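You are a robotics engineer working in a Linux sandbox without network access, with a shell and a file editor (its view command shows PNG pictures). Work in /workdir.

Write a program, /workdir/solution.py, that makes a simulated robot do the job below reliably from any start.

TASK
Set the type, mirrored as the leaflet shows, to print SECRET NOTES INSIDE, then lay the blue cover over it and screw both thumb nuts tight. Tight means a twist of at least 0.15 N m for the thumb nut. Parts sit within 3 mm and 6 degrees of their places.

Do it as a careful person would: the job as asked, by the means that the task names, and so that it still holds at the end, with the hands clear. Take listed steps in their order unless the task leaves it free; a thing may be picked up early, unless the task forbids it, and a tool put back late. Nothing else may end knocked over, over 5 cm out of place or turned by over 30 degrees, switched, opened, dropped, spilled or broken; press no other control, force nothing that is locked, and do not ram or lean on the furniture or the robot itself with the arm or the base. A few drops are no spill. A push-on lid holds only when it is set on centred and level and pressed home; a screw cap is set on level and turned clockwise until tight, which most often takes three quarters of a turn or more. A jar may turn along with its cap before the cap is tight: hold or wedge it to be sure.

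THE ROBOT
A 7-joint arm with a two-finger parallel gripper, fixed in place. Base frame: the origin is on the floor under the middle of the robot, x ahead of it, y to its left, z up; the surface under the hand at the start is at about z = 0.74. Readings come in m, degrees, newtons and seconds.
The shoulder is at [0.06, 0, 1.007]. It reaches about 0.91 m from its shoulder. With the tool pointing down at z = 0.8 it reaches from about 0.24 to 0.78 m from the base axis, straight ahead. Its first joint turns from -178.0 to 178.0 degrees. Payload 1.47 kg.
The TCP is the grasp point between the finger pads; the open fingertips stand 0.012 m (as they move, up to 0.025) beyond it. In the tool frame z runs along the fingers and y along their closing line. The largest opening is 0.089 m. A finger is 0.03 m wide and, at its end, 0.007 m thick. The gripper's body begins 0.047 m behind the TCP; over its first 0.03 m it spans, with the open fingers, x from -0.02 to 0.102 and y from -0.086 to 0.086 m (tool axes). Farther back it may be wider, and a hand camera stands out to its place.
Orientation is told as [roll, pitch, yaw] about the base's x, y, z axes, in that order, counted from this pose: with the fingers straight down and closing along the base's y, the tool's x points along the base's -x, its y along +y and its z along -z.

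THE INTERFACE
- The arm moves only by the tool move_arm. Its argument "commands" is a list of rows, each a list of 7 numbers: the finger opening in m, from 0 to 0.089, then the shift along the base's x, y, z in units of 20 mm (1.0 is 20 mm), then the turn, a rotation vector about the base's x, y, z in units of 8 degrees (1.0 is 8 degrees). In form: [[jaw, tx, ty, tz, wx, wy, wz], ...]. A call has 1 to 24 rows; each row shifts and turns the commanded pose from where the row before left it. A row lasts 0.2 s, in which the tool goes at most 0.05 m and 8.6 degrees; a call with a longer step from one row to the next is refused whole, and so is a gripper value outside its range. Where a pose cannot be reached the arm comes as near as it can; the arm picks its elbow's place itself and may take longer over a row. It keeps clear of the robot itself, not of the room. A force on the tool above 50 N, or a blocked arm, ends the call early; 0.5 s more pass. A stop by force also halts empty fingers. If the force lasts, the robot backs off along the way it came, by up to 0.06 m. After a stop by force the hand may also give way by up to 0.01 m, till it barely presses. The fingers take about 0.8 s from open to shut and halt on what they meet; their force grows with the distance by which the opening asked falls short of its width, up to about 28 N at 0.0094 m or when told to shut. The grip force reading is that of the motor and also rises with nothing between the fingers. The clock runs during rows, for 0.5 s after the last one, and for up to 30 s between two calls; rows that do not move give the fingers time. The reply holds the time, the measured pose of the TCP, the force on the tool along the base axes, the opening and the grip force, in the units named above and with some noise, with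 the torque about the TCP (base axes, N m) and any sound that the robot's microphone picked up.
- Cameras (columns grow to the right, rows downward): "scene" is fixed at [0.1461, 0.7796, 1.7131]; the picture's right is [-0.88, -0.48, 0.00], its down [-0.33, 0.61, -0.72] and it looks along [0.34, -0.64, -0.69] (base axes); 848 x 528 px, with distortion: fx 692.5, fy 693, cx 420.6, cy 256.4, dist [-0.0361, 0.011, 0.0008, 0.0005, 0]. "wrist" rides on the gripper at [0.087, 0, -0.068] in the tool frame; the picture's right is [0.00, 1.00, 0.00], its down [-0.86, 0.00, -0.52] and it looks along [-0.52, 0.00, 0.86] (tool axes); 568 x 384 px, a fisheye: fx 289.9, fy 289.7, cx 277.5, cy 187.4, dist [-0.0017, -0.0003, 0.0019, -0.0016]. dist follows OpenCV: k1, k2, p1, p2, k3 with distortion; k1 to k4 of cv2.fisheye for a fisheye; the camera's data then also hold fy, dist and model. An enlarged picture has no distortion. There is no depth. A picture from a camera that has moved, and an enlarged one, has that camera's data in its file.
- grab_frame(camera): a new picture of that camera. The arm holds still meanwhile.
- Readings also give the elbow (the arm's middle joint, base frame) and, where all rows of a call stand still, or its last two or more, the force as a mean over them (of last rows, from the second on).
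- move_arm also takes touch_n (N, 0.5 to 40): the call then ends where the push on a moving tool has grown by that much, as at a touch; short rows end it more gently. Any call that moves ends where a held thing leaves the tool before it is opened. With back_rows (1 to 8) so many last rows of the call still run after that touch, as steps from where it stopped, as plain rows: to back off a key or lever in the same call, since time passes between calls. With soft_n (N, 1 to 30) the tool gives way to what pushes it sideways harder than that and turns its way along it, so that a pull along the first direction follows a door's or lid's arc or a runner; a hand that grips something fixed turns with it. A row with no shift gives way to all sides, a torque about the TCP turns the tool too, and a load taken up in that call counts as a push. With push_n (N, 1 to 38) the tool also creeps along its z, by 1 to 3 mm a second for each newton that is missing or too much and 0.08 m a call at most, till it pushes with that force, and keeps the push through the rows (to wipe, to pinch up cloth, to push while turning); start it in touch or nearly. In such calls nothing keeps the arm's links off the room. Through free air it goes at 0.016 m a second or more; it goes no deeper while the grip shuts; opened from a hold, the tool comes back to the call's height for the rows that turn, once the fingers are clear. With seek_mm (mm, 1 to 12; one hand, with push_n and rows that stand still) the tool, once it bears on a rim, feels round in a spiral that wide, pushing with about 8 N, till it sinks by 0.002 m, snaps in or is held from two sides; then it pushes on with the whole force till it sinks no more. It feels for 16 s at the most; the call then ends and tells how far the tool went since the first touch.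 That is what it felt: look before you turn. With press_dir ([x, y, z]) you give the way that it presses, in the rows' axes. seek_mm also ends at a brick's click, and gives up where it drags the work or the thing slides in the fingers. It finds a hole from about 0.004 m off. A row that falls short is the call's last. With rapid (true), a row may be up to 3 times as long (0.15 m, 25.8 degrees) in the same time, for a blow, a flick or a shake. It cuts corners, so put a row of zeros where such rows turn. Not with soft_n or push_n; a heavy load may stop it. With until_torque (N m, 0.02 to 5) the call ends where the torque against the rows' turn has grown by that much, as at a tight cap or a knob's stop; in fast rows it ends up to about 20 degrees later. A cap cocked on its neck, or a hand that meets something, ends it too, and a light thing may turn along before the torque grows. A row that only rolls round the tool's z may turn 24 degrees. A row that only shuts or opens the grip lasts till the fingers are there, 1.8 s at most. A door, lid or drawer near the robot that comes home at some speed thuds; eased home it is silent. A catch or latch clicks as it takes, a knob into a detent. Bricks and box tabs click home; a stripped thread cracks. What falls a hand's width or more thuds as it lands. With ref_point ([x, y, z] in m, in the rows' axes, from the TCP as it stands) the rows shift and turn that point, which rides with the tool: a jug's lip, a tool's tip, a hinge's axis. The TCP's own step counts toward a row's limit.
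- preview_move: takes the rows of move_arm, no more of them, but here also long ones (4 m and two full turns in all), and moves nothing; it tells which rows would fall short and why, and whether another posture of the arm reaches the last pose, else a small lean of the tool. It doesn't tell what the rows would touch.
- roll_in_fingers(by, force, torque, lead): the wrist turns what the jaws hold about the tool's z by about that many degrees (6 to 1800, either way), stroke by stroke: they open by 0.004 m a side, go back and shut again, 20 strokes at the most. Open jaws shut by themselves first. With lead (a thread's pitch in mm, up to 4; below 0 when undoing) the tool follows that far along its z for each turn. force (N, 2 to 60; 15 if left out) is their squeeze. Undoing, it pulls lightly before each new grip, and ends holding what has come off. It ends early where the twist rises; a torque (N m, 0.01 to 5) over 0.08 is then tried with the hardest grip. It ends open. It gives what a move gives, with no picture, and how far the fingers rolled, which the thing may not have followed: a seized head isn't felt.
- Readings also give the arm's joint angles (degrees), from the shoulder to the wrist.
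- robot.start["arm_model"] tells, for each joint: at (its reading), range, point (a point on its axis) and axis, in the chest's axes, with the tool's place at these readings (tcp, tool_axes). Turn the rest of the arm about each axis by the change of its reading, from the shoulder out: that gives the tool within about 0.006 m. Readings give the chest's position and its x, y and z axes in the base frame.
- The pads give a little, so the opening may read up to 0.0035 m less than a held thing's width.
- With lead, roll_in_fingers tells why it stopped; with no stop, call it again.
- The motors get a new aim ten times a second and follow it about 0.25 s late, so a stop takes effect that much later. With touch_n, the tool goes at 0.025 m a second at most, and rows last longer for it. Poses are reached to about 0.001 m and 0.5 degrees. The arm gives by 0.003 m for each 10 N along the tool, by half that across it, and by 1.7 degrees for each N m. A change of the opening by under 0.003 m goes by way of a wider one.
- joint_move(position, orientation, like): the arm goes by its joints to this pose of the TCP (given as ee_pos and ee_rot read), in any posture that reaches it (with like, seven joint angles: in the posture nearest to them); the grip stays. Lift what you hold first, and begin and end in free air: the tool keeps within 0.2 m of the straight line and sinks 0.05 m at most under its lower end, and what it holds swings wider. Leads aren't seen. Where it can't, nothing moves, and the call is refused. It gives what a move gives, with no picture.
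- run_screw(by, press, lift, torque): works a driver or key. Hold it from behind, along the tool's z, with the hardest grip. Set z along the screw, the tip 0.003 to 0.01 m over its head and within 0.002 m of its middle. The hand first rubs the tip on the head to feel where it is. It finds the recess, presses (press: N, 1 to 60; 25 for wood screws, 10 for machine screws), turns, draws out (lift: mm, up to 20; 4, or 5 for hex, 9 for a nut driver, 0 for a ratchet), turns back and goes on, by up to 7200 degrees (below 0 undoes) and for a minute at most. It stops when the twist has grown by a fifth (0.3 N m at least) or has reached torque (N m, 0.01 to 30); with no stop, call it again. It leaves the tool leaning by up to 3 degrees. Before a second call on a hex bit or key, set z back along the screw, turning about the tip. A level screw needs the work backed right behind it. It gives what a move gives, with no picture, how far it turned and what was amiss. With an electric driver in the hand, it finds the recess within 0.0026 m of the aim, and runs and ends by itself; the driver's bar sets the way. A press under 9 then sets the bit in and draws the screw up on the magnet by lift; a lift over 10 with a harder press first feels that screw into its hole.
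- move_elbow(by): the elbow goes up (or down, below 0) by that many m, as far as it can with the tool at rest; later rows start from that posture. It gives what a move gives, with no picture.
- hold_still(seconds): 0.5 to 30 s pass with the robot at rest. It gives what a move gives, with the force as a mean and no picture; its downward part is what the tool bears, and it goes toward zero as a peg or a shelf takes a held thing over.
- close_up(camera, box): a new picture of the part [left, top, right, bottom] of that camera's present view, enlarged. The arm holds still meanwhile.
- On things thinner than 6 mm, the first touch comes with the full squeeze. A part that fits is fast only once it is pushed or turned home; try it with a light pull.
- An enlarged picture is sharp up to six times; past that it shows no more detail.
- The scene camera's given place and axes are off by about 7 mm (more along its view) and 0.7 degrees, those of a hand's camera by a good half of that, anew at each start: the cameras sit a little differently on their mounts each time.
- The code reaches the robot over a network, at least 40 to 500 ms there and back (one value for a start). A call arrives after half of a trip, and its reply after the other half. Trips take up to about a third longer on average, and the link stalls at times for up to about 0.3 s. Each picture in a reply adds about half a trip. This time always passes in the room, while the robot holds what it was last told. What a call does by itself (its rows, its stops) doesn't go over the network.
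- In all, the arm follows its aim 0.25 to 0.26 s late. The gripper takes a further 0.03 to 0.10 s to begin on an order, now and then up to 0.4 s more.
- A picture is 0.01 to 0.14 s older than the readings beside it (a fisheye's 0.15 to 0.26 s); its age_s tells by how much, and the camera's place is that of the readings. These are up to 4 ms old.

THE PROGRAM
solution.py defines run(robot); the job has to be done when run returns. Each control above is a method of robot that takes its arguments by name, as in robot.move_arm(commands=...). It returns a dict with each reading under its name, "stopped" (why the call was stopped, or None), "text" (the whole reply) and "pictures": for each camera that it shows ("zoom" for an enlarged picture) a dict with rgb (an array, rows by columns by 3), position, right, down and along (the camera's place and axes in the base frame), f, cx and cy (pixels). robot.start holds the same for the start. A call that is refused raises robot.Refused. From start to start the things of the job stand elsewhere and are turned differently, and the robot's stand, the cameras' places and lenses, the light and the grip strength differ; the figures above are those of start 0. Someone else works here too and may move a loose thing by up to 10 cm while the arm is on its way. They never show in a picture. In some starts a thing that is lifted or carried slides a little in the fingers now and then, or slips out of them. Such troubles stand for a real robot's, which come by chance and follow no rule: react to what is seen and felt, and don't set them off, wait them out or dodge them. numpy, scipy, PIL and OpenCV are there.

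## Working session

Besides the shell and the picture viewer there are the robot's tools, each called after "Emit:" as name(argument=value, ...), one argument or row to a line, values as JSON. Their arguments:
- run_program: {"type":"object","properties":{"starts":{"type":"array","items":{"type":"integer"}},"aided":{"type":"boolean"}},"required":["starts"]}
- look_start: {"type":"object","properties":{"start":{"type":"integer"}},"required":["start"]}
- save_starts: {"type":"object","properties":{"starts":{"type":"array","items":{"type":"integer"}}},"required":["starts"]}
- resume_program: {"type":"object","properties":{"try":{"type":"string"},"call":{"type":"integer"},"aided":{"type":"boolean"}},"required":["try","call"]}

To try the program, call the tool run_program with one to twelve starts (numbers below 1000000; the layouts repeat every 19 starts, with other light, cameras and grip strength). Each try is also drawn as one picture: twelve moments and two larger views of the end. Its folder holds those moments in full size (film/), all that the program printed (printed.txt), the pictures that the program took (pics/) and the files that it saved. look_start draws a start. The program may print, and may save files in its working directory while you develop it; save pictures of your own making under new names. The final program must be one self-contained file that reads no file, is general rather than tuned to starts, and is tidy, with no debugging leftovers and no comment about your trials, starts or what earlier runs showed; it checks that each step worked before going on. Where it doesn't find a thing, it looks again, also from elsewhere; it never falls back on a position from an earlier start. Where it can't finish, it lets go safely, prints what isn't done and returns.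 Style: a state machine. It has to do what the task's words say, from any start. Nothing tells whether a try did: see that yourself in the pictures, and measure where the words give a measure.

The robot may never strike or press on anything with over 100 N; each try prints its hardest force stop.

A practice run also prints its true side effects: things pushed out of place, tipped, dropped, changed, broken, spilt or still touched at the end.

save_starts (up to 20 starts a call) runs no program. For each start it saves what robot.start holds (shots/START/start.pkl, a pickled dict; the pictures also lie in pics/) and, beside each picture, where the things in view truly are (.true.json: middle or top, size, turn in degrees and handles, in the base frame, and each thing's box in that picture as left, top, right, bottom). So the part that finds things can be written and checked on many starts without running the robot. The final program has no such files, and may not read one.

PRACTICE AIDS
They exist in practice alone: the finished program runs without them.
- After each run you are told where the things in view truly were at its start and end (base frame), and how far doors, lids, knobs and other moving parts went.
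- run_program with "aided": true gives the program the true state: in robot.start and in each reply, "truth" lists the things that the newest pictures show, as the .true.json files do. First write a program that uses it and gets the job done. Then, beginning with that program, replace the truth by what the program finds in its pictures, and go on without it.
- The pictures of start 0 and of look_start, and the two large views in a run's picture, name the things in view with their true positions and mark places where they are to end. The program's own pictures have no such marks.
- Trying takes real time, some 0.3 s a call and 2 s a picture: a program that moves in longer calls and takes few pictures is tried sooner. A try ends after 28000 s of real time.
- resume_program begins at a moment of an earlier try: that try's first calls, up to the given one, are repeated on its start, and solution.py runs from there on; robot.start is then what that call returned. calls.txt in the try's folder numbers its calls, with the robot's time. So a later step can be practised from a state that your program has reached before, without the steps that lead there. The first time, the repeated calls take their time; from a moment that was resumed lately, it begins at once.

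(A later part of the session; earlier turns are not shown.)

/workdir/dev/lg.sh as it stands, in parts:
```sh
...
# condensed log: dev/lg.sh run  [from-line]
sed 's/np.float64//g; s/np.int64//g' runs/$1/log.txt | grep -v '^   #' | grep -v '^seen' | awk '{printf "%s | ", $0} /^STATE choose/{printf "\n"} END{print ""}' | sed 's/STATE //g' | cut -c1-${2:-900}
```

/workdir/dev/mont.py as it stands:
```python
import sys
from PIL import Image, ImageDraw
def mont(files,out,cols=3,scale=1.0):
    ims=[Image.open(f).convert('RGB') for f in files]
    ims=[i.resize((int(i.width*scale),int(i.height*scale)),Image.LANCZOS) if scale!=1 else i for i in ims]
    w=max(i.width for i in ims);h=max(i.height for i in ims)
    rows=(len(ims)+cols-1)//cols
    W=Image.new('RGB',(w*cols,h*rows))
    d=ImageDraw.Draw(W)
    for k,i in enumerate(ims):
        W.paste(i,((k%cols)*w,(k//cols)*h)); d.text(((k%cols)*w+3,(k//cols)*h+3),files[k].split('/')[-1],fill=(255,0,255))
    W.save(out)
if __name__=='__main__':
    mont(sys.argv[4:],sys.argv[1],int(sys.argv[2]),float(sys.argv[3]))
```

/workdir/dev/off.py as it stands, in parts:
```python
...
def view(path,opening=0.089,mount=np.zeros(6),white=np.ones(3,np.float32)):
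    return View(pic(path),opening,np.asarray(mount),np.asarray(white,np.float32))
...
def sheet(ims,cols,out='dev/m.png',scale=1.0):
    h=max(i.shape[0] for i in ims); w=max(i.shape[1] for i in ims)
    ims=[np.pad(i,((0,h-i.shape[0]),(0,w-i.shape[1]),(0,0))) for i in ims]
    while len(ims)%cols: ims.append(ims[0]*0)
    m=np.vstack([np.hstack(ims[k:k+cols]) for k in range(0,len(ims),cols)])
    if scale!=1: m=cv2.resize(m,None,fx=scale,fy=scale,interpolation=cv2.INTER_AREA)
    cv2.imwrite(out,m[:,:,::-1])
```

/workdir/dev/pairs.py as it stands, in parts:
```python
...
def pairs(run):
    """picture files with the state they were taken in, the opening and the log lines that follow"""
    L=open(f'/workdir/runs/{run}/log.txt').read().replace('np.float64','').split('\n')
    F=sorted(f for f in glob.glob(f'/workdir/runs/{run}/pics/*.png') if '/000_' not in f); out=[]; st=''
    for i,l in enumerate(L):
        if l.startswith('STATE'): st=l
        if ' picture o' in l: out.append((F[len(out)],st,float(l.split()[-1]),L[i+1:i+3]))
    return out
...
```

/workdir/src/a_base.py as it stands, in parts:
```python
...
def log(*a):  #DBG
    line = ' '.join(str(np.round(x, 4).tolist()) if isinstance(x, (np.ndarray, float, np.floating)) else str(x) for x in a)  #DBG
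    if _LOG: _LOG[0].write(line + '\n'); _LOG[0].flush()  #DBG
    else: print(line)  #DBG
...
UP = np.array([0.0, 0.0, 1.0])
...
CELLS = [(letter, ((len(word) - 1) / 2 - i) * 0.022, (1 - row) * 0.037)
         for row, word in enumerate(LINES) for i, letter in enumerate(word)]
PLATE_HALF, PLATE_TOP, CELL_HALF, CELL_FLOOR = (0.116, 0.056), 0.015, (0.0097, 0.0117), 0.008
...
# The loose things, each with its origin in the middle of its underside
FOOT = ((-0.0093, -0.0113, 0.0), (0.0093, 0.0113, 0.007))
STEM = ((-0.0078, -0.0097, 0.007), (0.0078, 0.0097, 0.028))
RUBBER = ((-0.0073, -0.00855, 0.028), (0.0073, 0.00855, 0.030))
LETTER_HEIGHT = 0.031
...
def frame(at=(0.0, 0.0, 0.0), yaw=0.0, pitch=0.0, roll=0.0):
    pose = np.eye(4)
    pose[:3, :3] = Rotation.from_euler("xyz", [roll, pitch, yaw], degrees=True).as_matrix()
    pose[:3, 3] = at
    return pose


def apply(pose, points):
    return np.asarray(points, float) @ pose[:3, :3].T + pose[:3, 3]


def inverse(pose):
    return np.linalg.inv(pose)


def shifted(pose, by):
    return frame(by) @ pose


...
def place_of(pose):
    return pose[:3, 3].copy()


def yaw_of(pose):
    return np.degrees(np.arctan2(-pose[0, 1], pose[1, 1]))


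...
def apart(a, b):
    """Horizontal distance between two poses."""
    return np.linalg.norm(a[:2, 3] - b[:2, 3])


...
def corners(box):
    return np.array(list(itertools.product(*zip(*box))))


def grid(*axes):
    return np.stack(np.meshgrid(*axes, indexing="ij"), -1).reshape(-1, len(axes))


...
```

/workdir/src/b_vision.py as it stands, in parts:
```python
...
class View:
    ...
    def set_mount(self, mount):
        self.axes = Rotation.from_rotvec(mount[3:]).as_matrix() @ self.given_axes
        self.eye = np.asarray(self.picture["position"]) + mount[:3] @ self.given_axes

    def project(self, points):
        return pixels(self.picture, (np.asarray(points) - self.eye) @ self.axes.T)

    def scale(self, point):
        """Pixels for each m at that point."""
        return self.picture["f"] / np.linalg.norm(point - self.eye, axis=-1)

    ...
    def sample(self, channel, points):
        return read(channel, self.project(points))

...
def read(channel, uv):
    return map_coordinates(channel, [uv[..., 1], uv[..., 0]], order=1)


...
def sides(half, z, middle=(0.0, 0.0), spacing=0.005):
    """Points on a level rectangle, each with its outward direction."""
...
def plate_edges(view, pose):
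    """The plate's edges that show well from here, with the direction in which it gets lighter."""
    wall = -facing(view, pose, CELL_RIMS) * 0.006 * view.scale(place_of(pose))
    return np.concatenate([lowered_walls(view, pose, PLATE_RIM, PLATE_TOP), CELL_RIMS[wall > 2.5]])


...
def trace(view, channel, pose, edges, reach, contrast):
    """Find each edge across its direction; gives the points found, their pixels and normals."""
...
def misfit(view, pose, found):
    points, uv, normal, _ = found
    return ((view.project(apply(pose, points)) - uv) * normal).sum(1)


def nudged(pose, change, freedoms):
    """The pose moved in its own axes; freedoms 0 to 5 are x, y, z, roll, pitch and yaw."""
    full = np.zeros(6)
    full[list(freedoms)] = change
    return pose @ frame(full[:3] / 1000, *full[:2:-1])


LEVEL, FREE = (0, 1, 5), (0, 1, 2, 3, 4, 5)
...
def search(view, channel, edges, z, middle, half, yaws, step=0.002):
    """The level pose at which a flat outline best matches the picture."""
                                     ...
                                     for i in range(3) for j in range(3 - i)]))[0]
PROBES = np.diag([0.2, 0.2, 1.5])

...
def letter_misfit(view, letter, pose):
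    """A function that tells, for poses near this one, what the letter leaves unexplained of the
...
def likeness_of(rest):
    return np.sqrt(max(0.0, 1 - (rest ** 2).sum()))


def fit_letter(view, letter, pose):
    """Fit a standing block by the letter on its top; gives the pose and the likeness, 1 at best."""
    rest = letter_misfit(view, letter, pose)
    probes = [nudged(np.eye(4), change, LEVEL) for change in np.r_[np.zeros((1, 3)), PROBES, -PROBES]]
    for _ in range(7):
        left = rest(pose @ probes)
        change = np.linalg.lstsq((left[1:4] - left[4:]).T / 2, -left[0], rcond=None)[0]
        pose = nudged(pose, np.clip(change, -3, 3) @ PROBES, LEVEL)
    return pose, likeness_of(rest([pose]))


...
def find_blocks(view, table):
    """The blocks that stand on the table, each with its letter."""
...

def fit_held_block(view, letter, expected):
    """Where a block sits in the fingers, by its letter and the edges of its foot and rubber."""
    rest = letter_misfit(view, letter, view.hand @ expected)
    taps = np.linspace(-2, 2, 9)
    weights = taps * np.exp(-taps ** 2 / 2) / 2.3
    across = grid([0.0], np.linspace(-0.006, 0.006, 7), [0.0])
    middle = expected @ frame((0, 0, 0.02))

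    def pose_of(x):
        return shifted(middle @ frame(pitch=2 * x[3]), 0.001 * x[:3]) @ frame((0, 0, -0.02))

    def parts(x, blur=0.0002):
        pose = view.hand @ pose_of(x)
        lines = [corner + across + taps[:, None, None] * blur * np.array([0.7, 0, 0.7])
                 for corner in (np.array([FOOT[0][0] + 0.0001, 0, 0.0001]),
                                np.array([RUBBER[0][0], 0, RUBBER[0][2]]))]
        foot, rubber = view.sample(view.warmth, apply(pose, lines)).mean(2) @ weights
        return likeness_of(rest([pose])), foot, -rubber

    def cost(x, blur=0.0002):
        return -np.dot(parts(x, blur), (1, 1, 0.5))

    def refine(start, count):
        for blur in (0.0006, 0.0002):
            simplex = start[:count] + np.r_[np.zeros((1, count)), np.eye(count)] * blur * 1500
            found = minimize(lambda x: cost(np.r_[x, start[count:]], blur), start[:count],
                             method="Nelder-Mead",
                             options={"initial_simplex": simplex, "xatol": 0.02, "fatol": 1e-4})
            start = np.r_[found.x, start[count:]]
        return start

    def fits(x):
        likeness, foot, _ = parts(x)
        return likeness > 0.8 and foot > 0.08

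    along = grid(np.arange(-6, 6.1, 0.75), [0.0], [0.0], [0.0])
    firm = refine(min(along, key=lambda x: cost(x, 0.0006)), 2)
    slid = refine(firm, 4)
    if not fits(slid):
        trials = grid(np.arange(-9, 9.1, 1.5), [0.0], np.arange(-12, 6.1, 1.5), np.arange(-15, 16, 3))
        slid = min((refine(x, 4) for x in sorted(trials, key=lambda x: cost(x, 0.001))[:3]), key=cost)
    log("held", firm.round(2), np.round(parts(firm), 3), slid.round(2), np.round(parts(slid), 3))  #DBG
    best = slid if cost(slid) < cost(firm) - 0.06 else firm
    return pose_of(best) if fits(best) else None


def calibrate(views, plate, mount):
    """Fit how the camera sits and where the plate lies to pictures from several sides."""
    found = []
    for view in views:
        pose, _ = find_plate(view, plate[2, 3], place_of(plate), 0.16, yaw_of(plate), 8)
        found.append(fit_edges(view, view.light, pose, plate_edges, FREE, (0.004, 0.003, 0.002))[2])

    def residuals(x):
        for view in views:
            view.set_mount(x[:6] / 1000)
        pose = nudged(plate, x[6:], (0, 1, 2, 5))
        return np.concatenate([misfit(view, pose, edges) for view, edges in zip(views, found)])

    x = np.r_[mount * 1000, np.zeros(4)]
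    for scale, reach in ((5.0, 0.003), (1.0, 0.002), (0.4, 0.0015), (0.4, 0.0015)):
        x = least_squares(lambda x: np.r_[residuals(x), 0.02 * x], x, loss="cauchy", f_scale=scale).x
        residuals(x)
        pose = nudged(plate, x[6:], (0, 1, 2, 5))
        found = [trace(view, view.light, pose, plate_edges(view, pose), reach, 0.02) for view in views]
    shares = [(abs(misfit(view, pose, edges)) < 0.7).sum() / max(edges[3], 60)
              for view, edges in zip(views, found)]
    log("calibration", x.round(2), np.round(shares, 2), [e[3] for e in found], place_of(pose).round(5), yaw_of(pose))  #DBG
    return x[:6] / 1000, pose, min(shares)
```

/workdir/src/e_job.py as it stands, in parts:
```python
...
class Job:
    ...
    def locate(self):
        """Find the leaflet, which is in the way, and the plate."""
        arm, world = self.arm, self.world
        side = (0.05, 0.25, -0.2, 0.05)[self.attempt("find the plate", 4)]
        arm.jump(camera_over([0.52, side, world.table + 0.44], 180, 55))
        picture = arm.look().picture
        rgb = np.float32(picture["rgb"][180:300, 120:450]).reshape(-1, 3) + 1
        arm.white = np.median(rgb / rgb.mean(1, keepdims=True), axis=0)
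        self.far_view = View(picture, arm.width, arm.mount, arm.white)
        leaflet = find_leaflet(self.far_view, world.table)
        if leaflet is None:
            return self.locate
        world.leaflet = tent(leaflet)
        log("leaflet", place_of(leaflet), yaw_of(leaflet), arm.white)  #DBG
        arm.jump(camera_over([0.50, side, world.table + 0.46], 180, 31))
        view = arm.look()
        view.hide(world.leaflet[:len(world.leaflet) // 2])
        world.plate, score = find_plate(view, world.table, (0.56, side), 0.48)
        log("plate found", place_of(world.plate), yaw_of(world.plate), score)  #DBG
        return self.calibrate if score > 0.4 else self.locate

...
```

```bash
cd /workdir; grep '^   #' runs/014_start1/log.txt | sed -E 's/ F \[[^]]*\] Tz [^ ]*//' | cut -c1-170; cat > dev/t22.py <<'E'
from off import *; import pairs,re
def model(hx,hy,cx,cy,ins,zl):
    return sides((hx,hy),PLATE_TOP), np.concatenate([sides((cx,cy),PLATE_TOP,(x,y),0.0045) for _,x,y in CELLS])
for s in (0,1,2,3,6):
    run=f'014_start{s}'; m,w=pairs.cal(run); t=open(f'runs/{run}/log.txt').read()
    print(s,re.findall('calibration.*',t)[0].replace('np.int64',''))
    mm=re.findall(r'\] (\[[^]]*\]) (\S+)\n',re.findall('calibration.*\n',t)[0])[0]; plate=frame(eval(mm[0]),float(mm[1]))
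    V=[view(p[0],p[2],m,w) for p in pairs.pairs(run) if 'calibrate' in p[1]]; f0=[v.picture['f'] for v in V]
    D=[]
    for v in V:
        e=plate_edges(v,plate); kind=np.where(e[:,0,2]<0.01,4,np.where((abs(e[:,0,:2])>[0.11,0.055]).any(1),0,2)+(abs(e[:,1,1])>0.5))
        d=[]
        for k in range(5):
            for sg in (1,-1):
                sel=(kind==k)&(e[:,1].sum(1)==sg)
                if sel.sum()>1:
                    f=trace(v,v.light,plate,e[sel],0.0015,0.02)
                    if len(f[0]): d.append((k,e[sel][0,1],f))
        D.append(d)
    for free in (0,1,2):
        def res(x):
            pose=nudged(plate,x[6:10],(0,1,2,5)); out=[]
            for v,d,f in zip(V,D,f0):
                v.set_mount(x[:6]/1000); v.picture['f']=f*(1+x[15]/1000*(free>1))
                for k,n,fd in d: out.append(misfit(v,pose,(fd[0]+n*x[10+k]/1000*(free>0),*fd[1:])))
            return np.r_[np.concatenate(out),0.02*x]
        r=least_squares(res,np.r_[m*1000,np.zeros(10)],loss='cauchy',f_scale=0.4)
        print('   ',round(r.cost,1),r.x[:6].round(1),'z',round(plate[2,3]*1000+r.x[8],2),'yaw',round(yaw_of(plate)+r.x[9],2),r.x[10:].round(2))
E
python3 dev/t22.py
```

```text
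   #0 t 0.0 [0.4475, -0.119, 0.9972] [0.0, 0.0, 0.0] e [0.0, 0.0, 0.0] w 0.0892 q [-102, -47, 65, 123, 42, 84, 128]
   #1 t 3.1 [0.5256, 0.0504, 1.0699] [0.3, 55.2, -179.8] e [-0.3, 0.4, -0.4] w 0.0892 q [15, -29, -14, 150, -62, 6, 57]
   #2 t 4.0 [0.5256, 0.0501, 1.0699] [0.1, 55.2, 180.0] e [-0.3, 0.1, -0.4] w 0.0892 q [15, -30, -14, 150, -62, 6, 57]
   #3 picture off [-0.3, 0.6, 0.2] opening 0.0892
   #4 t 10.0 [0.4605, 0.0498, 1.0973] [-0.1, 31.1, -179.9] e [-0.3, -0.2, -0.1] w 0.0892 q [7, -38, 1, 141, -5, 46, 11]
   #5 t 10.9 [0.4605, 0.0499, 1.0976] [0.0, 31.1, -179.9] e [-0.3, -0.1, 0.2] w 0.0892 q [7, -38, 1, 141, -5, 47, 11]
   #6 picture off [-0.2, 0.6, -0.0] opening 0.0892
   #7 t 18.8 [0.5669, 0.0631, 0.9138] [0.2, 0.0, 89.9] e [0.9, 0.2, 0.1] w 0.0892 q [14, 11, -7, 112, 2, 57, 96]
   #8 t 19.6 [0.5664, 0.0631, 0.9136] [0.2, 0.0, 90.0] e [0.4, 0.2, -0.1] w 0.0892 q [14, 11, -7, 113, 2, 57, 96]
   #9 picture off [0.0, 0.2, 0.1] opening 0.0892
   #10 t 24.9 [0.566, 0.1051, 0.8232] [0.2, 0.0, 90.0] e [-0.0, 0.0, 0.0] w 0.0892 q [17, 20, -5, 116, 3, 44, 100]
   #11 picture off [0.0, 0.0, 0.2] opening 0.0892
   #12 t 26.4 [0.5669, 0.0621, 0.913] [0.0, -0.1, 90.0] e [0.9, -0.7, -0.8] w 0.0892 q [14, 11, -8, 113, 2, 56, 96]
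   #13 t 28.0 [0.566, 0.1863, 0.8759] [0.0, 47.8, 90.1] e [-0.0, -0.8, 0.4] w 0.0892 q [46, 41, -13, 82, -30, 88, 133]
   #14 t 28.9 [0.5666, 0.1872, 0.8755] [0.1, 47.8, 90.2] e [0.6, 0.1, 0.0] w 0.0892 q [46, 41, -13, 82, -30, 88, 132]
   #15 picture off [-0.5, 0.2, -0.0] opening 0.0892
   #16 t 32.3 [0.5437, 0.0816, 0.9131] [0.2, 15.0, 179.9] e [0.3, -0.4, -0.2] w 0.0892 q [15, -1, -5, 133, -5, 34, 14]
   #17 t 33.2 [0.5438, 0.082, 0.913] [0.2, 14.9, 179.9] e [0.4, -0.0, -0.3] w 0.0892 q [15, -1, -5, 132, -5, 34, 14]
   #18 picture off [-0.1, 0.3, 0.1] opening 0.0892
   #19 t 37.1 [0.5655, -0.0233, 0.8758] [0.3, 48.1, -89.7] e [-0.5, -0.1, 0.3] w 0.0892 q [-27, 26, 7, 106, 43, 74, -132]
   #20 t 38.0 [0.5654, -0.0232, 0.8757] [0.2, 48.1, -89.8] e [-0.6, -0.0, 0.2] w 0.0892 q [-27, 26, 7, 106, 43, 74, -132]
   #21 picture off [0.3, 0.1, -0.1] opening 0.0892
   #22 t 40.2 [0.5658, 0.1009, 0.9136] [-0.1, 0.1, -90.0] e [-0.2, -0.2, -0.2] w 0.0892 q [4, 12, 7, 111, -2, 57, -78]
   #23 t 41.0 [0.5663, 0.101, 0.9137] [-0.1, 0.1, -90.0] e [0.3, -0.1, -0.1] w 0.0892 q [4, 12, 7, 111, -2, 57, -78]
   #24 picture off [-0.4, 0.1, 0.1] opening 0.0892
   #25 t 46.4 [0.5655, 0.0584, 0.8248] [-0.1, 0.1, -90.0] e [-0.5, -0.5, 1.7] w 0.0892 q [-2, 19, 9, 118, -4, 43, -81]
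   #26 picture off [0.2, 0.1, -0.3] opening 0.0892
   #27 t 47.9 [0.5666, 0.1033, 0.9133] [-0.1, 0.1, -90.0] e [0.6, 2.2, -0.5] w 0.0892 q [1, 12, 11, 111, -3, 57, -77]
0 calibration [2.09, 0.04, -8.12, -3.38, -7.16, -7.26, 8.43, 5.41, 0.43, -1.79] [0.93, 0.76, 0.94, 0.72, 0.83, 0.99, 0.91] [(206), (220), (206), (160), (196), (211), (243)] [0.5697, -0.0202, 0.7404] -89.7883
    50.9 [ 2.1  0.  -8.1 -3.4 -7.2 -7.2] z 740.44 yaw -89.78 [0. 0. 0. 0. 0. 0.]
    39.4 [ 2.1  0.2 -8.  -4.2 -7.  -8.5] z 740.07 yaw -89.86 [0.19 0.06 0.29 0.32 0.19 0.  ]
    38.9 [ 2.1  0.3 -7.8 -4.3 -7.1 -8.3] z 740.17 yaw -89.85 [ 0.27  0.08  0.28  0.33  0.28 -1.96]
1 calibration [1.83, -0.7, -2.75, 3.74, 1.74, 3.43, 1.48, 3.64, 0.55, -0.2] [0.85, 0.93, 0.89, 0.78, 0.82, 1.0, 0.99] [(211), (227), (206), (160), (206), (211), (227)] [0.5696, 0.0805, 0.7406] -90.1996
    42.8 [ 1.8 -0.7 -2.8  3.7  1.7  3.5] z 740.55 yaw -90.2 [0. 0. 0. 0. 0. 0.]
    29.9 [ 1.8 -0.5 -2.8  3.   1.6  4.4] z 740.23 yaw -90.14 [0.24 0.13 0.25 0.35 0.   0.  ]
    27.5 [ 1.8 -0.4 -2.4  2.9  1.7  3.6] z 740.43 yaw -90.19 [ 0.41  0.17  0.21  0.36  0.   -4.01]
2 calibration [1.86, -0.86, -7.27, 4.92, -8.16, 0.91, 4.61, -1.22, 0.96, 0.06] [0.88, 0.89, 0.89, 0.74, 0.84, 1.0, 0.87] [(211), (227), (206), (160), (196), (211), (238)] [0.5208, 0.0794, 0.741] -89.9396
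    39.0 [ 1.9 -0.9 -7.3  4.9 -8.2  0.9] z 740.96 yaw -89.94 [0. 0. 0. 0. 0. 0.]
    25.9 [ 1.9 -0.7 -7.2  4.4 -7.9  0. ] z 740.54 yaw -89.99 [0.2  0.11 0.29 0.36 0.   0.  ]
    25.0 [ 1.9 -0.7 -7.   4.3 -8.   0.2] z 740.66 yaw -89.99 [ 0.3   0.13  0.27  0.37  0.   -2.33]
3 calibration [-0.63, -1.34, -0.42, 8.52, 4.0, -7.13, -2.54, 2.01, 0.17, -0.43] [0.79, 0.98, 0.83, 0.64, 0.77, 0.98, 0.99] [(211), (227), (206), (160), (206), (211), (225)] [0.52, 0.0805, 0.7402] -90.4268
    51.6 [-0.6 -1.3 -0.4  8.5  4.  -7.1] z 740.17 yaw -90.43 [0. 0. 0. 0. 0. 0.]
    42.9 [-0.6 -1.2 -0.5  7.9  4.1 -7.1] z 739.95 yaw -90.43 [0.2  0.08 0.19 0.29 0.   0.  ]
    41.9 [-0.6 -1.1 -0.3  7.7  4.  -6.4] z 740.14 yaw -90.38 [ 0.35  0.11  0.17  0.31  0.   -3.07]
6 calibration [-2.15, -0.22, -5.17, 8.59, -6.08, -6.35, 5.92, -3.52, -0.01, 0.04] [0.82, 0.98, 0.87, 0.71, 0.72, 0.98, 0.98] [(206), (225), (206), (160), (196), (211), (229)] [0.5705, -0.1199, 0.74] -89.9599
    51.2 [-2.1 -0.2 -5.2  8.6 -6.1 -6.3] z 740.0 yaw -89.96 [0. 0. 0. 0. 0. 0.]
    45.1 [-2.1 -0.2 -5.2  8.7 -5.8 -5.1] z 739.82 yaw -89.9 [0.26 0.02 0.1  0.19 0.   0.  ]
    43.0 [-2.1 -0.  -4.8  8.2 -5.8 -5.1] z 740.07 yaw -89.89 [ 0.46  0.08  0.07  0.23  0.   -4.57]
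```

```bash
cd /workdir && sed -i 's/PLATE_HALF, PLATE_TOP, CELL_HALF, CELL_FLOOR = .*/PLATE_HALF, PLATE_TOP, CELL_HALF, CELL_FLOOR = (0.1162, 0.0561), 0.015, (0.00995, 0.012), 0.008/; s/^LETTER_HEIGHT = .*/LETTER_HEIGHT = 0.0314/' src/a_base.py && cat > dev/t23.py <<'E'
from off import *; import pairs
def wire(v,pose,half=0.022,k=4):
    c=v.project(apply(pose,(0,0,0.017))); r=int(half*v.scale(place_of(pose)+0.017*UP)); k=280/r
    M=np.array([[k,0,280-k*c[0]],[0,k,280-k*c[1]]]); im=cv2.warpAffine(np.uint8(255*(v.picture['rgb']/255.)**0.6),M,(560,560),flags=cv2.INTER_CUBIC)
    for box,col in ((FOOT,(255,0,0)),(STEM,(0,160,255)),(RUBBER,(0,255,0))):
        for p in v.project(apply(pose,corners(box))):
            q=M@[*p,1]; cv2.drawMarker(im,(int(round(q[0])),int(round(q[1]))),col,cv2.MARKER_CROSS,14,1)
    return im
ims=[]
run='011_start2'; w=pairs.cal(run)[1]; m=np.array([1.9,-0.7,-7.2,4.4,-7.9,0])/1000
P=pairs.pairs(run)
for i in [i for i,p in enumerate(P) if 'fetch' in p[1]][:3:2]:
    v=view(P[i][0],P[i][2],m,w); b=min(find_blocks(v,0.74),key=lambda b:apart(b.pose,v.hand)); ims.append(wire(v,b.pose))
    v=view(P[i+1][0],P[i+1][2],m,w); p,l=fit_letter(v,b.kind,v.hand@frame((0.004,0,-0.0385))); print(l,apply(inverse(v.hand),place_of(p))*1000); ims.append(wire(v,p,0.019))
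    v=view(P[i+2][0],P[i+2][2],m,w); b=max([fit_letter(v,b.kind,frame(place_of(v.hand)*[1,1,0]+[0,dy,0.748],-90)) for dy in (0,-0.002,-0.004,-0.006)],key=lambda x:x[1]); ims.append(wire(v,b[0]))
sheet(ims,3)
E
python3 dev/t23.py
```

```text
0.8738112368676989 [  5.11207472   0.19199811 -38.5       ]
0.1883201293415317 [ 4.09703276e+00  1.05845522e-02 -3.85000000e+01]
```

View /workdir/dev/m.png

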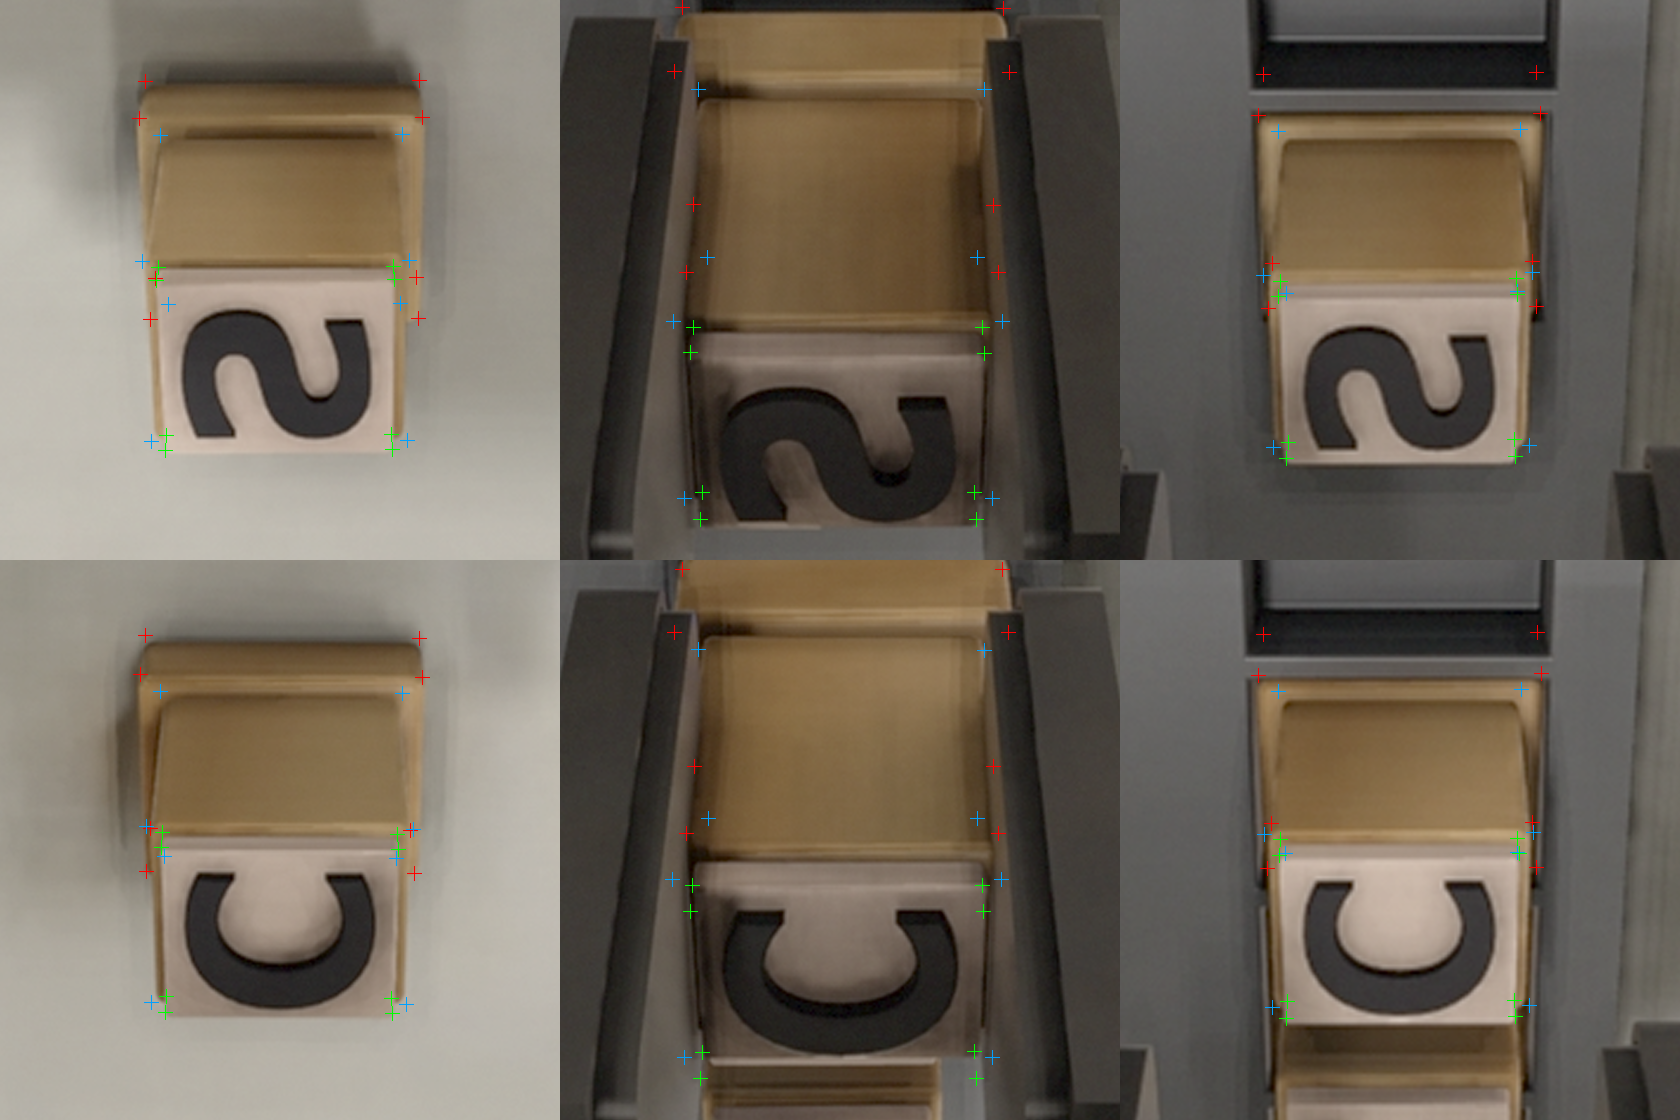

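```bash
cd /workdir && python3 - <<'E'
s=open('src/a_base.py').read()
s=s.replace('''FOOT = ((-0.0093, -0.0113, 0.0), (0.0093, 0.0113, 0.007))
STEM = ((-0.0078, -0.0097, 0.007), (0.0078, 0.0097, 0.028))
RUBBER = ((-0.0073, -0.00855, 0.028), (0.0073, 0.00855, 0.030))''','''FOOT = ((-0.0094, -0.0114, 0.0), (0.0094, 0.0114, 0.0075))
STEM = ((-0.0078, -0.0097, 0.0075), (0.0078, 0.0097, 0.0285))
RUBBER = ((-0.0073, -0.0088, 0.0285), (0.0073, 0.0088, 0.0305))''')
open('src/a_base.py','w').write(s)
s=open('src/b_vision.py').read()
s=s.replace('''    probes = [nudged(np.eye(4), change, LEVEL)''','''    nearby = [shifted(pose, by) for by in grid(*[np.linspace(-0.0018, 0.0018, 5)] * 2, [0.0])]
    pose = nearby[(rest(nearby) ** 2).sum(1).argmin()]
    probes = [nudged(np.eye(4), change, LEVEL)''').replace("for _ in range(7):\n        left","for _ in range(6):\n        left")
old=s[s.index('def fit_held_block('):s.index('def calibrate(')]
new='''def fit_held_block(view, letter, expected):
    """Where a block sits in the fingers, by its letter and the edges of its foot and rubber.
    One picture doesn't tell how low it hangs, so its foot keeps the height that is expected."""
    rest = letter_misfit(view, letter, view.hand @ expected)
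    taps = np.linspace(-2, 2, 9)
    weights = taps * np.exp(-taps ** 2 / 2) / 2.3
    edges = np.array([(FOOT[0][0] + INSET, 0, 0), (RUBBER[0][0], 0, RUBBER[0][2])])
    edges = edges[:, None, None] + grid([0.0], np.linspace(-0.006, 0.006, 7), [0.0])

    def pose_of(x):
        return frame((x[0] / 1000, x[1] / 1000, expected[2, 3]), pitch=2 * x[2])

    def parts(x, blur=0.0002):
        pose = view.hand @ pose_of(x)
        lines = edges + taps[:, None, None] * blur * np.array([0.7, 0, 0.7])
        foot, rubber = view.sample(view.warmth, apply(pose, lines)).mean(2) @ weights
        return likeness_of(rest([pose])), foot, -rubber

    def cost(x, blur):
        return -np.dot(parts(x, blur), (1, 1.5, 0.7))

    def refine(x):
        for blur in (0.0006, 0.0002):
            simplex = x + np.r_[np.zeros((1, 3)), np.eye(3)] * blur * 1000
            x = minimize(cost, x, (blur,), "Nelder-Mead",
                         options={"initial_simplex": simplex, "xatol": 0.02, "fatol": 1e-4}).x
        return x

    trials = [np.array([top - 1.1 * pitch, 0.0, pitch]) + [expected[0, 3] * 1000, 0, 0]
              for top in np.arange(-10, 10.1, 0.8) for pitch in np.arange(-10, 10.1, 1.0)]
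    best = min(map(refine, sorted(trials, key=lambda x: cost(x, 0.0007))[:3]),
               key=lambda x: cost(x, 0.0002))
    likeness, foot, _ = parts(best)
    log("held", (best * [1, 1, 2] - [expected[0, 3] * 1000, 0, 0]).round(2), np.round(parts(best), 3))  #DBG
    return pose_of(best) if likeness > 0.55 and foot > 0.06 else None


'''
s=s.replace(old,new).replace("PROBES = np.diag","INSET = 0.0005\nPROBES = np.diag")
open('src/b_vision.py','w').write(s)
E
cat > dev/t24.py <<'E'
from off import *; import pairs,re
for run,m,z in (('011_start2',[1.9,-0.7,-7.2,4.4,-7.9,0],-0.0385),('011_start1',[1.8,-0.5,-2.8,3,1.6,4.4],-0.0385),('011_start0',[2.1,0.2,-8,-4.2,-7,-8.5],-0.0385)):
    w=pairs.cal(run)[1]; m=np.array(m)/1000; print(run)
    for p in [p for p in pairs.pairs(run) if p[3][0].startswith('held')][:17]:
        L=re.search(r"\('(.)'",p[1])[1]; t=time.time(); print(L,end=' '); fit_held_block(view(p[0],p[2],m,w),L,frame((0.004,0,z)))
print(time.time()-t)
E
python3 dev/t24.py
```

```text
011_start2
S held [0.74, 0.21, 0.75] [0.871, 0.184, 0.133]
E held [-1.44, 0.15, 0.36] [0.832, 0.269, 0.117]
C held [-2.05, 0.1, -0.63] [0.9, 0.219, 0.129]
R held [1.31, 0.07, 1.17] [0.767, 0.202, 0.132]
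E held [-0.31, 0.15, -0.05] [0.798, 0.216, 0.147]
E held [0.09, 0.07, 0.49] [0.752, 0.199, 0.13]
E held [0.8, 0.03, 0.56] [0.784, 0.195, 0.136]
E held [1.23, 0.17, 0.62] [0.787, 0.181, 0.136]
T held [0.92, 0.18, 0.5] [0.831, 0.192, 0.138]
N held [1.44, 0.15, 0.71] [0.78, 0.158, 0.091]
N held [-0.07, 0.14, 0.15] [0.803, 0.17, 0.104]
O held [-1.02, 0.05, -0.05] [0.781, 0.192, 0.101]
O held [1.18, 0.2, 0.51] [0.851, 0.179, 0.105]
T held [-0.66, 0.16, 0.09] [0.844, 0.187, 0.119]
E held [0.95, 0.16, 0.8] [0.784, 0.174, 0.119]
E held [0.38, 0.04, 0.54] [0.8, 0.189, 0.117]
E held [0.36, 0.03, 0.52] [0.802, 0.178, 0.111]
011_start1
S held [-1.95, -0.12, -0.25] [0.69, 0.197, 0.197]
S held [-1.05, 0.11, -0.27] [0.698, 0.152, 0.137]
S held [0.54, -0.04, 1.96] [0.692, 0.136, 0.001]
S held [-0.9, -0.04, 0.04] [0.687, 0.157, 0.134]
S held [-1.92, 0.03, -0.26] [0.72, 0.171, 0.145]
S held [-0.31, -0.01, -0.45] [0.708, 0.137, 0.122]
S held [-0.84, 0.13, -0.77] [0.704, 0.133, 0.136]
011_start0
S held [-0.89, 0.09, 0.51] [0.895, 0.244, 0.106]
E held [-1.34, -0.02, -0.4] [0.787, 0.232, 0.116]
C held [0.7, 0.02, 0.69] [0.863, 0.199, 0.133]
R held [-2.09, 0.06, -1.02] [0.698, 0.21, 0.129]
E held [-1.21, 0.18, 0.26] [0.8, 0.227, 0.142]
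E held [-0.83, 0.16, -0.37] [0.809, 0.201, 0.131]
T held [-0.68, 0.1, 0.59] [0.823, 0.201, 0.128]
T held [-0.78, 0.25, 0.52] [0.808, 0.215, 0.143]
0.8829965591430664
```

```bash
cd /workdir && P=runs/006_start0/pics; ls $P | grep png | tail -22 | tr '\n' ' '; python3 dev/mont.py dev/m.png 3 0.8 $P/017*.png $P/031*.png $P/052*.png $P/057*.png $P/062*.png $P/073*.png; tail -32 runs/006_start0/printed.txt | cut -c1-230
```

```text
037_zoom.png 040_zoom.png 052_zoom.png 057_zoom.png 059_zoom.png 062_zoom.png 065_zoom.png 068_zoom.png 071_zoom.png 073_zoom.png 075_zoom.png 088_zoom.png 096_zoom.png 098_zoom.png 102_zoom.png 104_zoom.png 106_zoom.png 108_zoom.png 110_zoom.png 113_zoom.png 117_zoom.png 118_zoom.png   fine [0.7623 0.2812 0.7895] t 269.2 p [0.7403, 0.2501, 0.7902] [0.2, 0.0, -89.9] F [0.7, -0.1, 0.2] T [0.01, -0.07, 0.02] w 0.0458 0.0 q [19.5, 75.8, 3.0, 25.6, -3.0, 78.5, -69.2] ['out of reach, approached as far as the arm can
  fine [0.767  0.2868 0.7894] t 270.3 p [0.7405, 0.2501, 0.7905] [0.2, 0.0, -89.9] F [-0.8, 0.1, -0.3] T [0.01, -0.01, 0.01] w 0.0458 0.0 q [19.7, 76.7, 2.6, 23.8, -2.6, 79.3, -69.3] ['out of reach, approached as far as the arm ca
 [0.747 0.258 0.767] t 272.9 p [0.7205, 0.223, 0.7676] [0.2, 0.0, -89.9] F [-0.4, 0.2, 0.0] T [0.0, 0.0, 0.01] w 0.0458 0.1 q [18.7, 60.7, -0.1, 57.0, 0.0, 62.1, -71.4] []
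still {} t 274.4 p [0.7208, 0.2232, 0.768] [0.2, 0.0, -89.9] F [-0.2, -0.2, 0.6] T [0.02, 0.02, -0.02] w 0.0001 22.6 q [18.7, 60.7, -0.1, 56.9, 0.0, 62.2, -71.4] ['mean force: [0.05, -0.26, 0.02]']
 [0.747 0.258 0.84 ] t 275.8 p [0.7207, 0.2227, 0.8412] [0.2, 0.1, -89.9] F [0.9, -0.3, -0.3] T [-0.01, 0.03, 0.01] w 0.0001 22.8 q [18.5, 55.6, 0.3, 53.9, -0.3, 70.2, -71.3] []
zoom nut held [289, 122, 409, 242] 4.28 times; it has an f, cx and cy of its own 1240.9 -49.4 309.8 (568, 568, 3) [0.7197 0.3092 0.9093] []
 [0.5696 0.0777 0.84  ] t 278.6 p [0.5445, 0.0424, 0.8411] [0.2, 0.1, -89.9] F [-0.9, 1.1, 0.6] T [-0.01, 0.02, 0.02] w 0.0001 22.7 q [6.5, 12.9, -1.5, 123.3, 0.6, 43.6, -85.5] []
 [0.5696 0.0777 0.805 ] t 279.8 p [0.5432, 0.0412, 0.8043] [0.2, 0.0, -90.0] F [0.8, -0.3, 0.0] T [0.0, -0.03, 0.0] w 0.0001 22.6 q [6.2, 16.9, -1.3, 124.9, 0.7, 38.0, -85.7] []
  fine [0.5882 0.1033 0.8055] t 280.9 p [0.5613, 0.0659, 0.8052] [0.1, 0.0, -90.0] F [-0.2, -0.2, -0.3] T [0.02, -0.01, -0.02] w 0.0001 23.0 q [8.0, 20.0, -0.5, 119.9, 0.2, 39.9, -82.7] []
  fine [0.594  0.1116 0.8054] t 281.9 p [0.5678, 0.0746, 0.8057] [0.2, 0.0, -89.9] F [0.2, 0.4, 1.0] T [-0.02, 0.06, 0.02] w 0.0001 22.4 q [8.6, 21.1, -0.2, 118.2, 0.1, 40.5, -81.8] []
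  fine [0.5953 0.1138 0.8049] t 283.0 p [0.5686, 0.0777, 0.8055] [0.2, 0.0, -89.9] F [0.7, -0.4, 0.2] T [0.0, -0.01, -0.02] w 0.0001 22.5 q [8.8, 21.3, -0.2, 117.9, 0.1, 40.6, -81.5] []
  fine [0.596  0.1138 0.8045] t 284.1 p [0.5698, 0.078, 0.8057] [0.2, 0.0, -89.9] F [0.5, -0.6, -1.2] T [-0.04, -0.03, 0.01] w 0.0001 22.8 q [8.8, 21.4, -0.1, 117.7, 0.1, 40.6, -81.5] []
zoom nut over [216, 187, 336, 307] 4.38 times; it has an f, cx and cy of its own 1270.9 291.0 1.5 (568, 568, 3) [0.5689 0.1646 0.8732] []
down [0.596  0.1138 0.7845] t 286.5 p [0.5697, 0.0775, 0.7962] [0.2, 0.0, -89.9] F [0.3, 0.3, 0.2] T [-0.03, 0.06, 0.02] w 0.0001 22.2 q [8.7, 22.6, -0.1, 117.9, 0.1, 39.4, -81.5] ["stopped in row 5: the force on the tool changed 
zoom nut on [217, 193, 337, 313] 4.34 times; it has an f, cx and cy of its own 1258.3 286.4 -24.6 (568, 568, 3) [0.569  0.1644 0.8641] []
still {'push_n': 8, 'seek_mm': 2} t 304.6 p [0.5704, 0.0778, 0.7963] [0.6, 0.1, -89.9] F [-1.6, -0.4, 9.9] T [-0.01, 0.01, 0.03] w 0.0001 22.1 q [8.5, 22.5, 0.1, 118.1, -0.1, 38.8, -81.3] ['mean force: [-0.48, -0.12, 7.93]', 'the 
roll t 307.0 p [0.5683, 0.0775, 0.7963] [0.2, 0.0, -89.9] F [-0.4, 0.1, 0.8] T [-0.01, -0.02, -0.01] w 0.0001 23.0 q [8.5, 22.3, 0.2, 118.2, -0.1, 39.2, -81.3] ['mean force: [0.31, 0.17, 2.09]', 'fingers rolled: 0.0', 'strokes: 0'
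zoom rolled [220, 185, 340, 305] 4.39 times; it has an f, cx and cy of its own 1273.5 271.4 10.7 (568, 568, 3) [0.5677 0.1644 0.8642] []
roll t 309.8 p [0.5685, 0.0776, 0.7963] [0.2, 0.0, -89.9] F [-0.8, -0.4, -0.3] T [0.0, 0.02, 0.02] w 0.0001 22.9 q [8.5, 22.4, 0.2, 118.2, -0.1, 39.2, -81.3] ['mean force: [-0.01, 0.07, -0.17]', 'fingers rolled: 0.0', 'strokes: 0'
zoom rolled [219, 185, 339, 305] 4.40 times; it has an f, cx and cy of its own 1274.8 276.6 10.7 (568, 568, 3) [0.5678 0.1645 0.8642] []
roll t 312.7 p [0.5685, 0.0776, 0.7963] [0.2, 0.0, -89.9] F [-0.1, -0.6, -0.1] T [0.0, 0.02, -0.01] w 0.0001 22.7 q [8.5, 22.4, 0.2, 118.2, -0.1, 39.2, -81.3] ['mean force: [-0.08, 0.14, 0.43]', 'fingers rolled: 0.0', 'strokes: 0'
zoom rolled [219, 185, 339, 305] 4.40 times; it has an f, cx and cy of its own 1274.8 276.6 10.7 (568, 568, 3) [0.5678 0.1645 0.8642] []
roll t 315.6 p [0.5685, 0.0776, 0.7963] [0.2, 0.0, -89.9] F [0.0, -0.5, 0.8] T [-0.01, 0.01, -0.04] w 0.0001 22.2 q [8.5, 22.4, 0.2, 118.2, -0.1, 39.2, -81.3] ['mean force: [-0.04, 0.02, 0.15]', 'fingers rolled: 0.0', 'strokes: 0'
zoom rolled [219, 185, 339, 305] 4.40 times; it has an f, cx and cy of its own 1274.8 276.6 10.7 (568, 568, 3) [0.5678 0.1645 0.8642] []
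roll t 318.4 p [0.5685, 0.0776, 0.7963] [0.2, 0.0, -89.9] F [-0.4, 0.8, 0.1] T [-0.01, 0.01, -0.03] w 0.0001 22.1 q [8.5, 22.4, 0.2, 118.2, -0.1, 39.2, -81.3] ['mean force: [0.14, 0.07, 0.2]', 'fingers rolled: 0.0', 'strokes: 0', 
zoom rolled [219, 185, 339, 305] 4.40 times; it has an f, cx and cy of its own 1274.8 276.6 10.7 (568, 568, 3) [0.5678 0.1645 0.8642] []
roll t 321.3 p [0.5685, 0.0776, 0.7963] [0.2, 0.0, -89.9] F [-0.5, 0.6, 0.8] T [0.0, -0.04, -0.01] w 0.0001 23.2 q [8.5, 22.4, 0.2, 118.2, -0.1, 39.2, -81.3] ['mean force: [0.02, 0.02, 0.19]', 'fingers rolled: 0.0', 'strokes: 0', 
zoom rolled [219, 185, 339, 305] 4.40 times; it has an f, cx and cy of its own 1274.8 276.6 10.7 (568, 568, 3) [0.5678 0.1645 0.8642] []
up [0.5685 0.0776 0.8663] t 323.0 p [0.5687, 0.0781, 0.8647] [0.1, 0.0, -89.9] F [-0.4, 0.9, -1.1] T [0.04, 0.02, -0.01] w 0.0457 0.0 q [8.2, 15.3, 0.6, 115.3, -0.2, 49.2, -81.2] []
 [0.5685 0.0776 0.8663] t 324.3 p [0.5692, 0.0781, 0.865] [0.1, 0.0, -89.9] F [-0.2, -0.5, 1.0] T [0.0, 0.03, 0.03] w 0.0457 0.0 q [8.2, 15.4, 0.6, 115.2, -0.2, 49.3, -81.2] []
 [0.57 0.   0.9 ] t 325.7 p [0.5705, 0.0007, 0.8995] [0.1, 0.1, -89.9] F [0.4, -0.7, -0.2] T [0.04, 0.0, 0.01] w 0.0457 0.1 q [2.2, 11.7, -2.3, 114.1, 0.7, 54.1, -90.6] []
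zoom plate [106, 0, 446, 336] 1.22 times; it has an f, cx and cy of its own 353.6 287.2 325.4 (568, 568, 3) [0.5702 0.0871 0.9676] []
```

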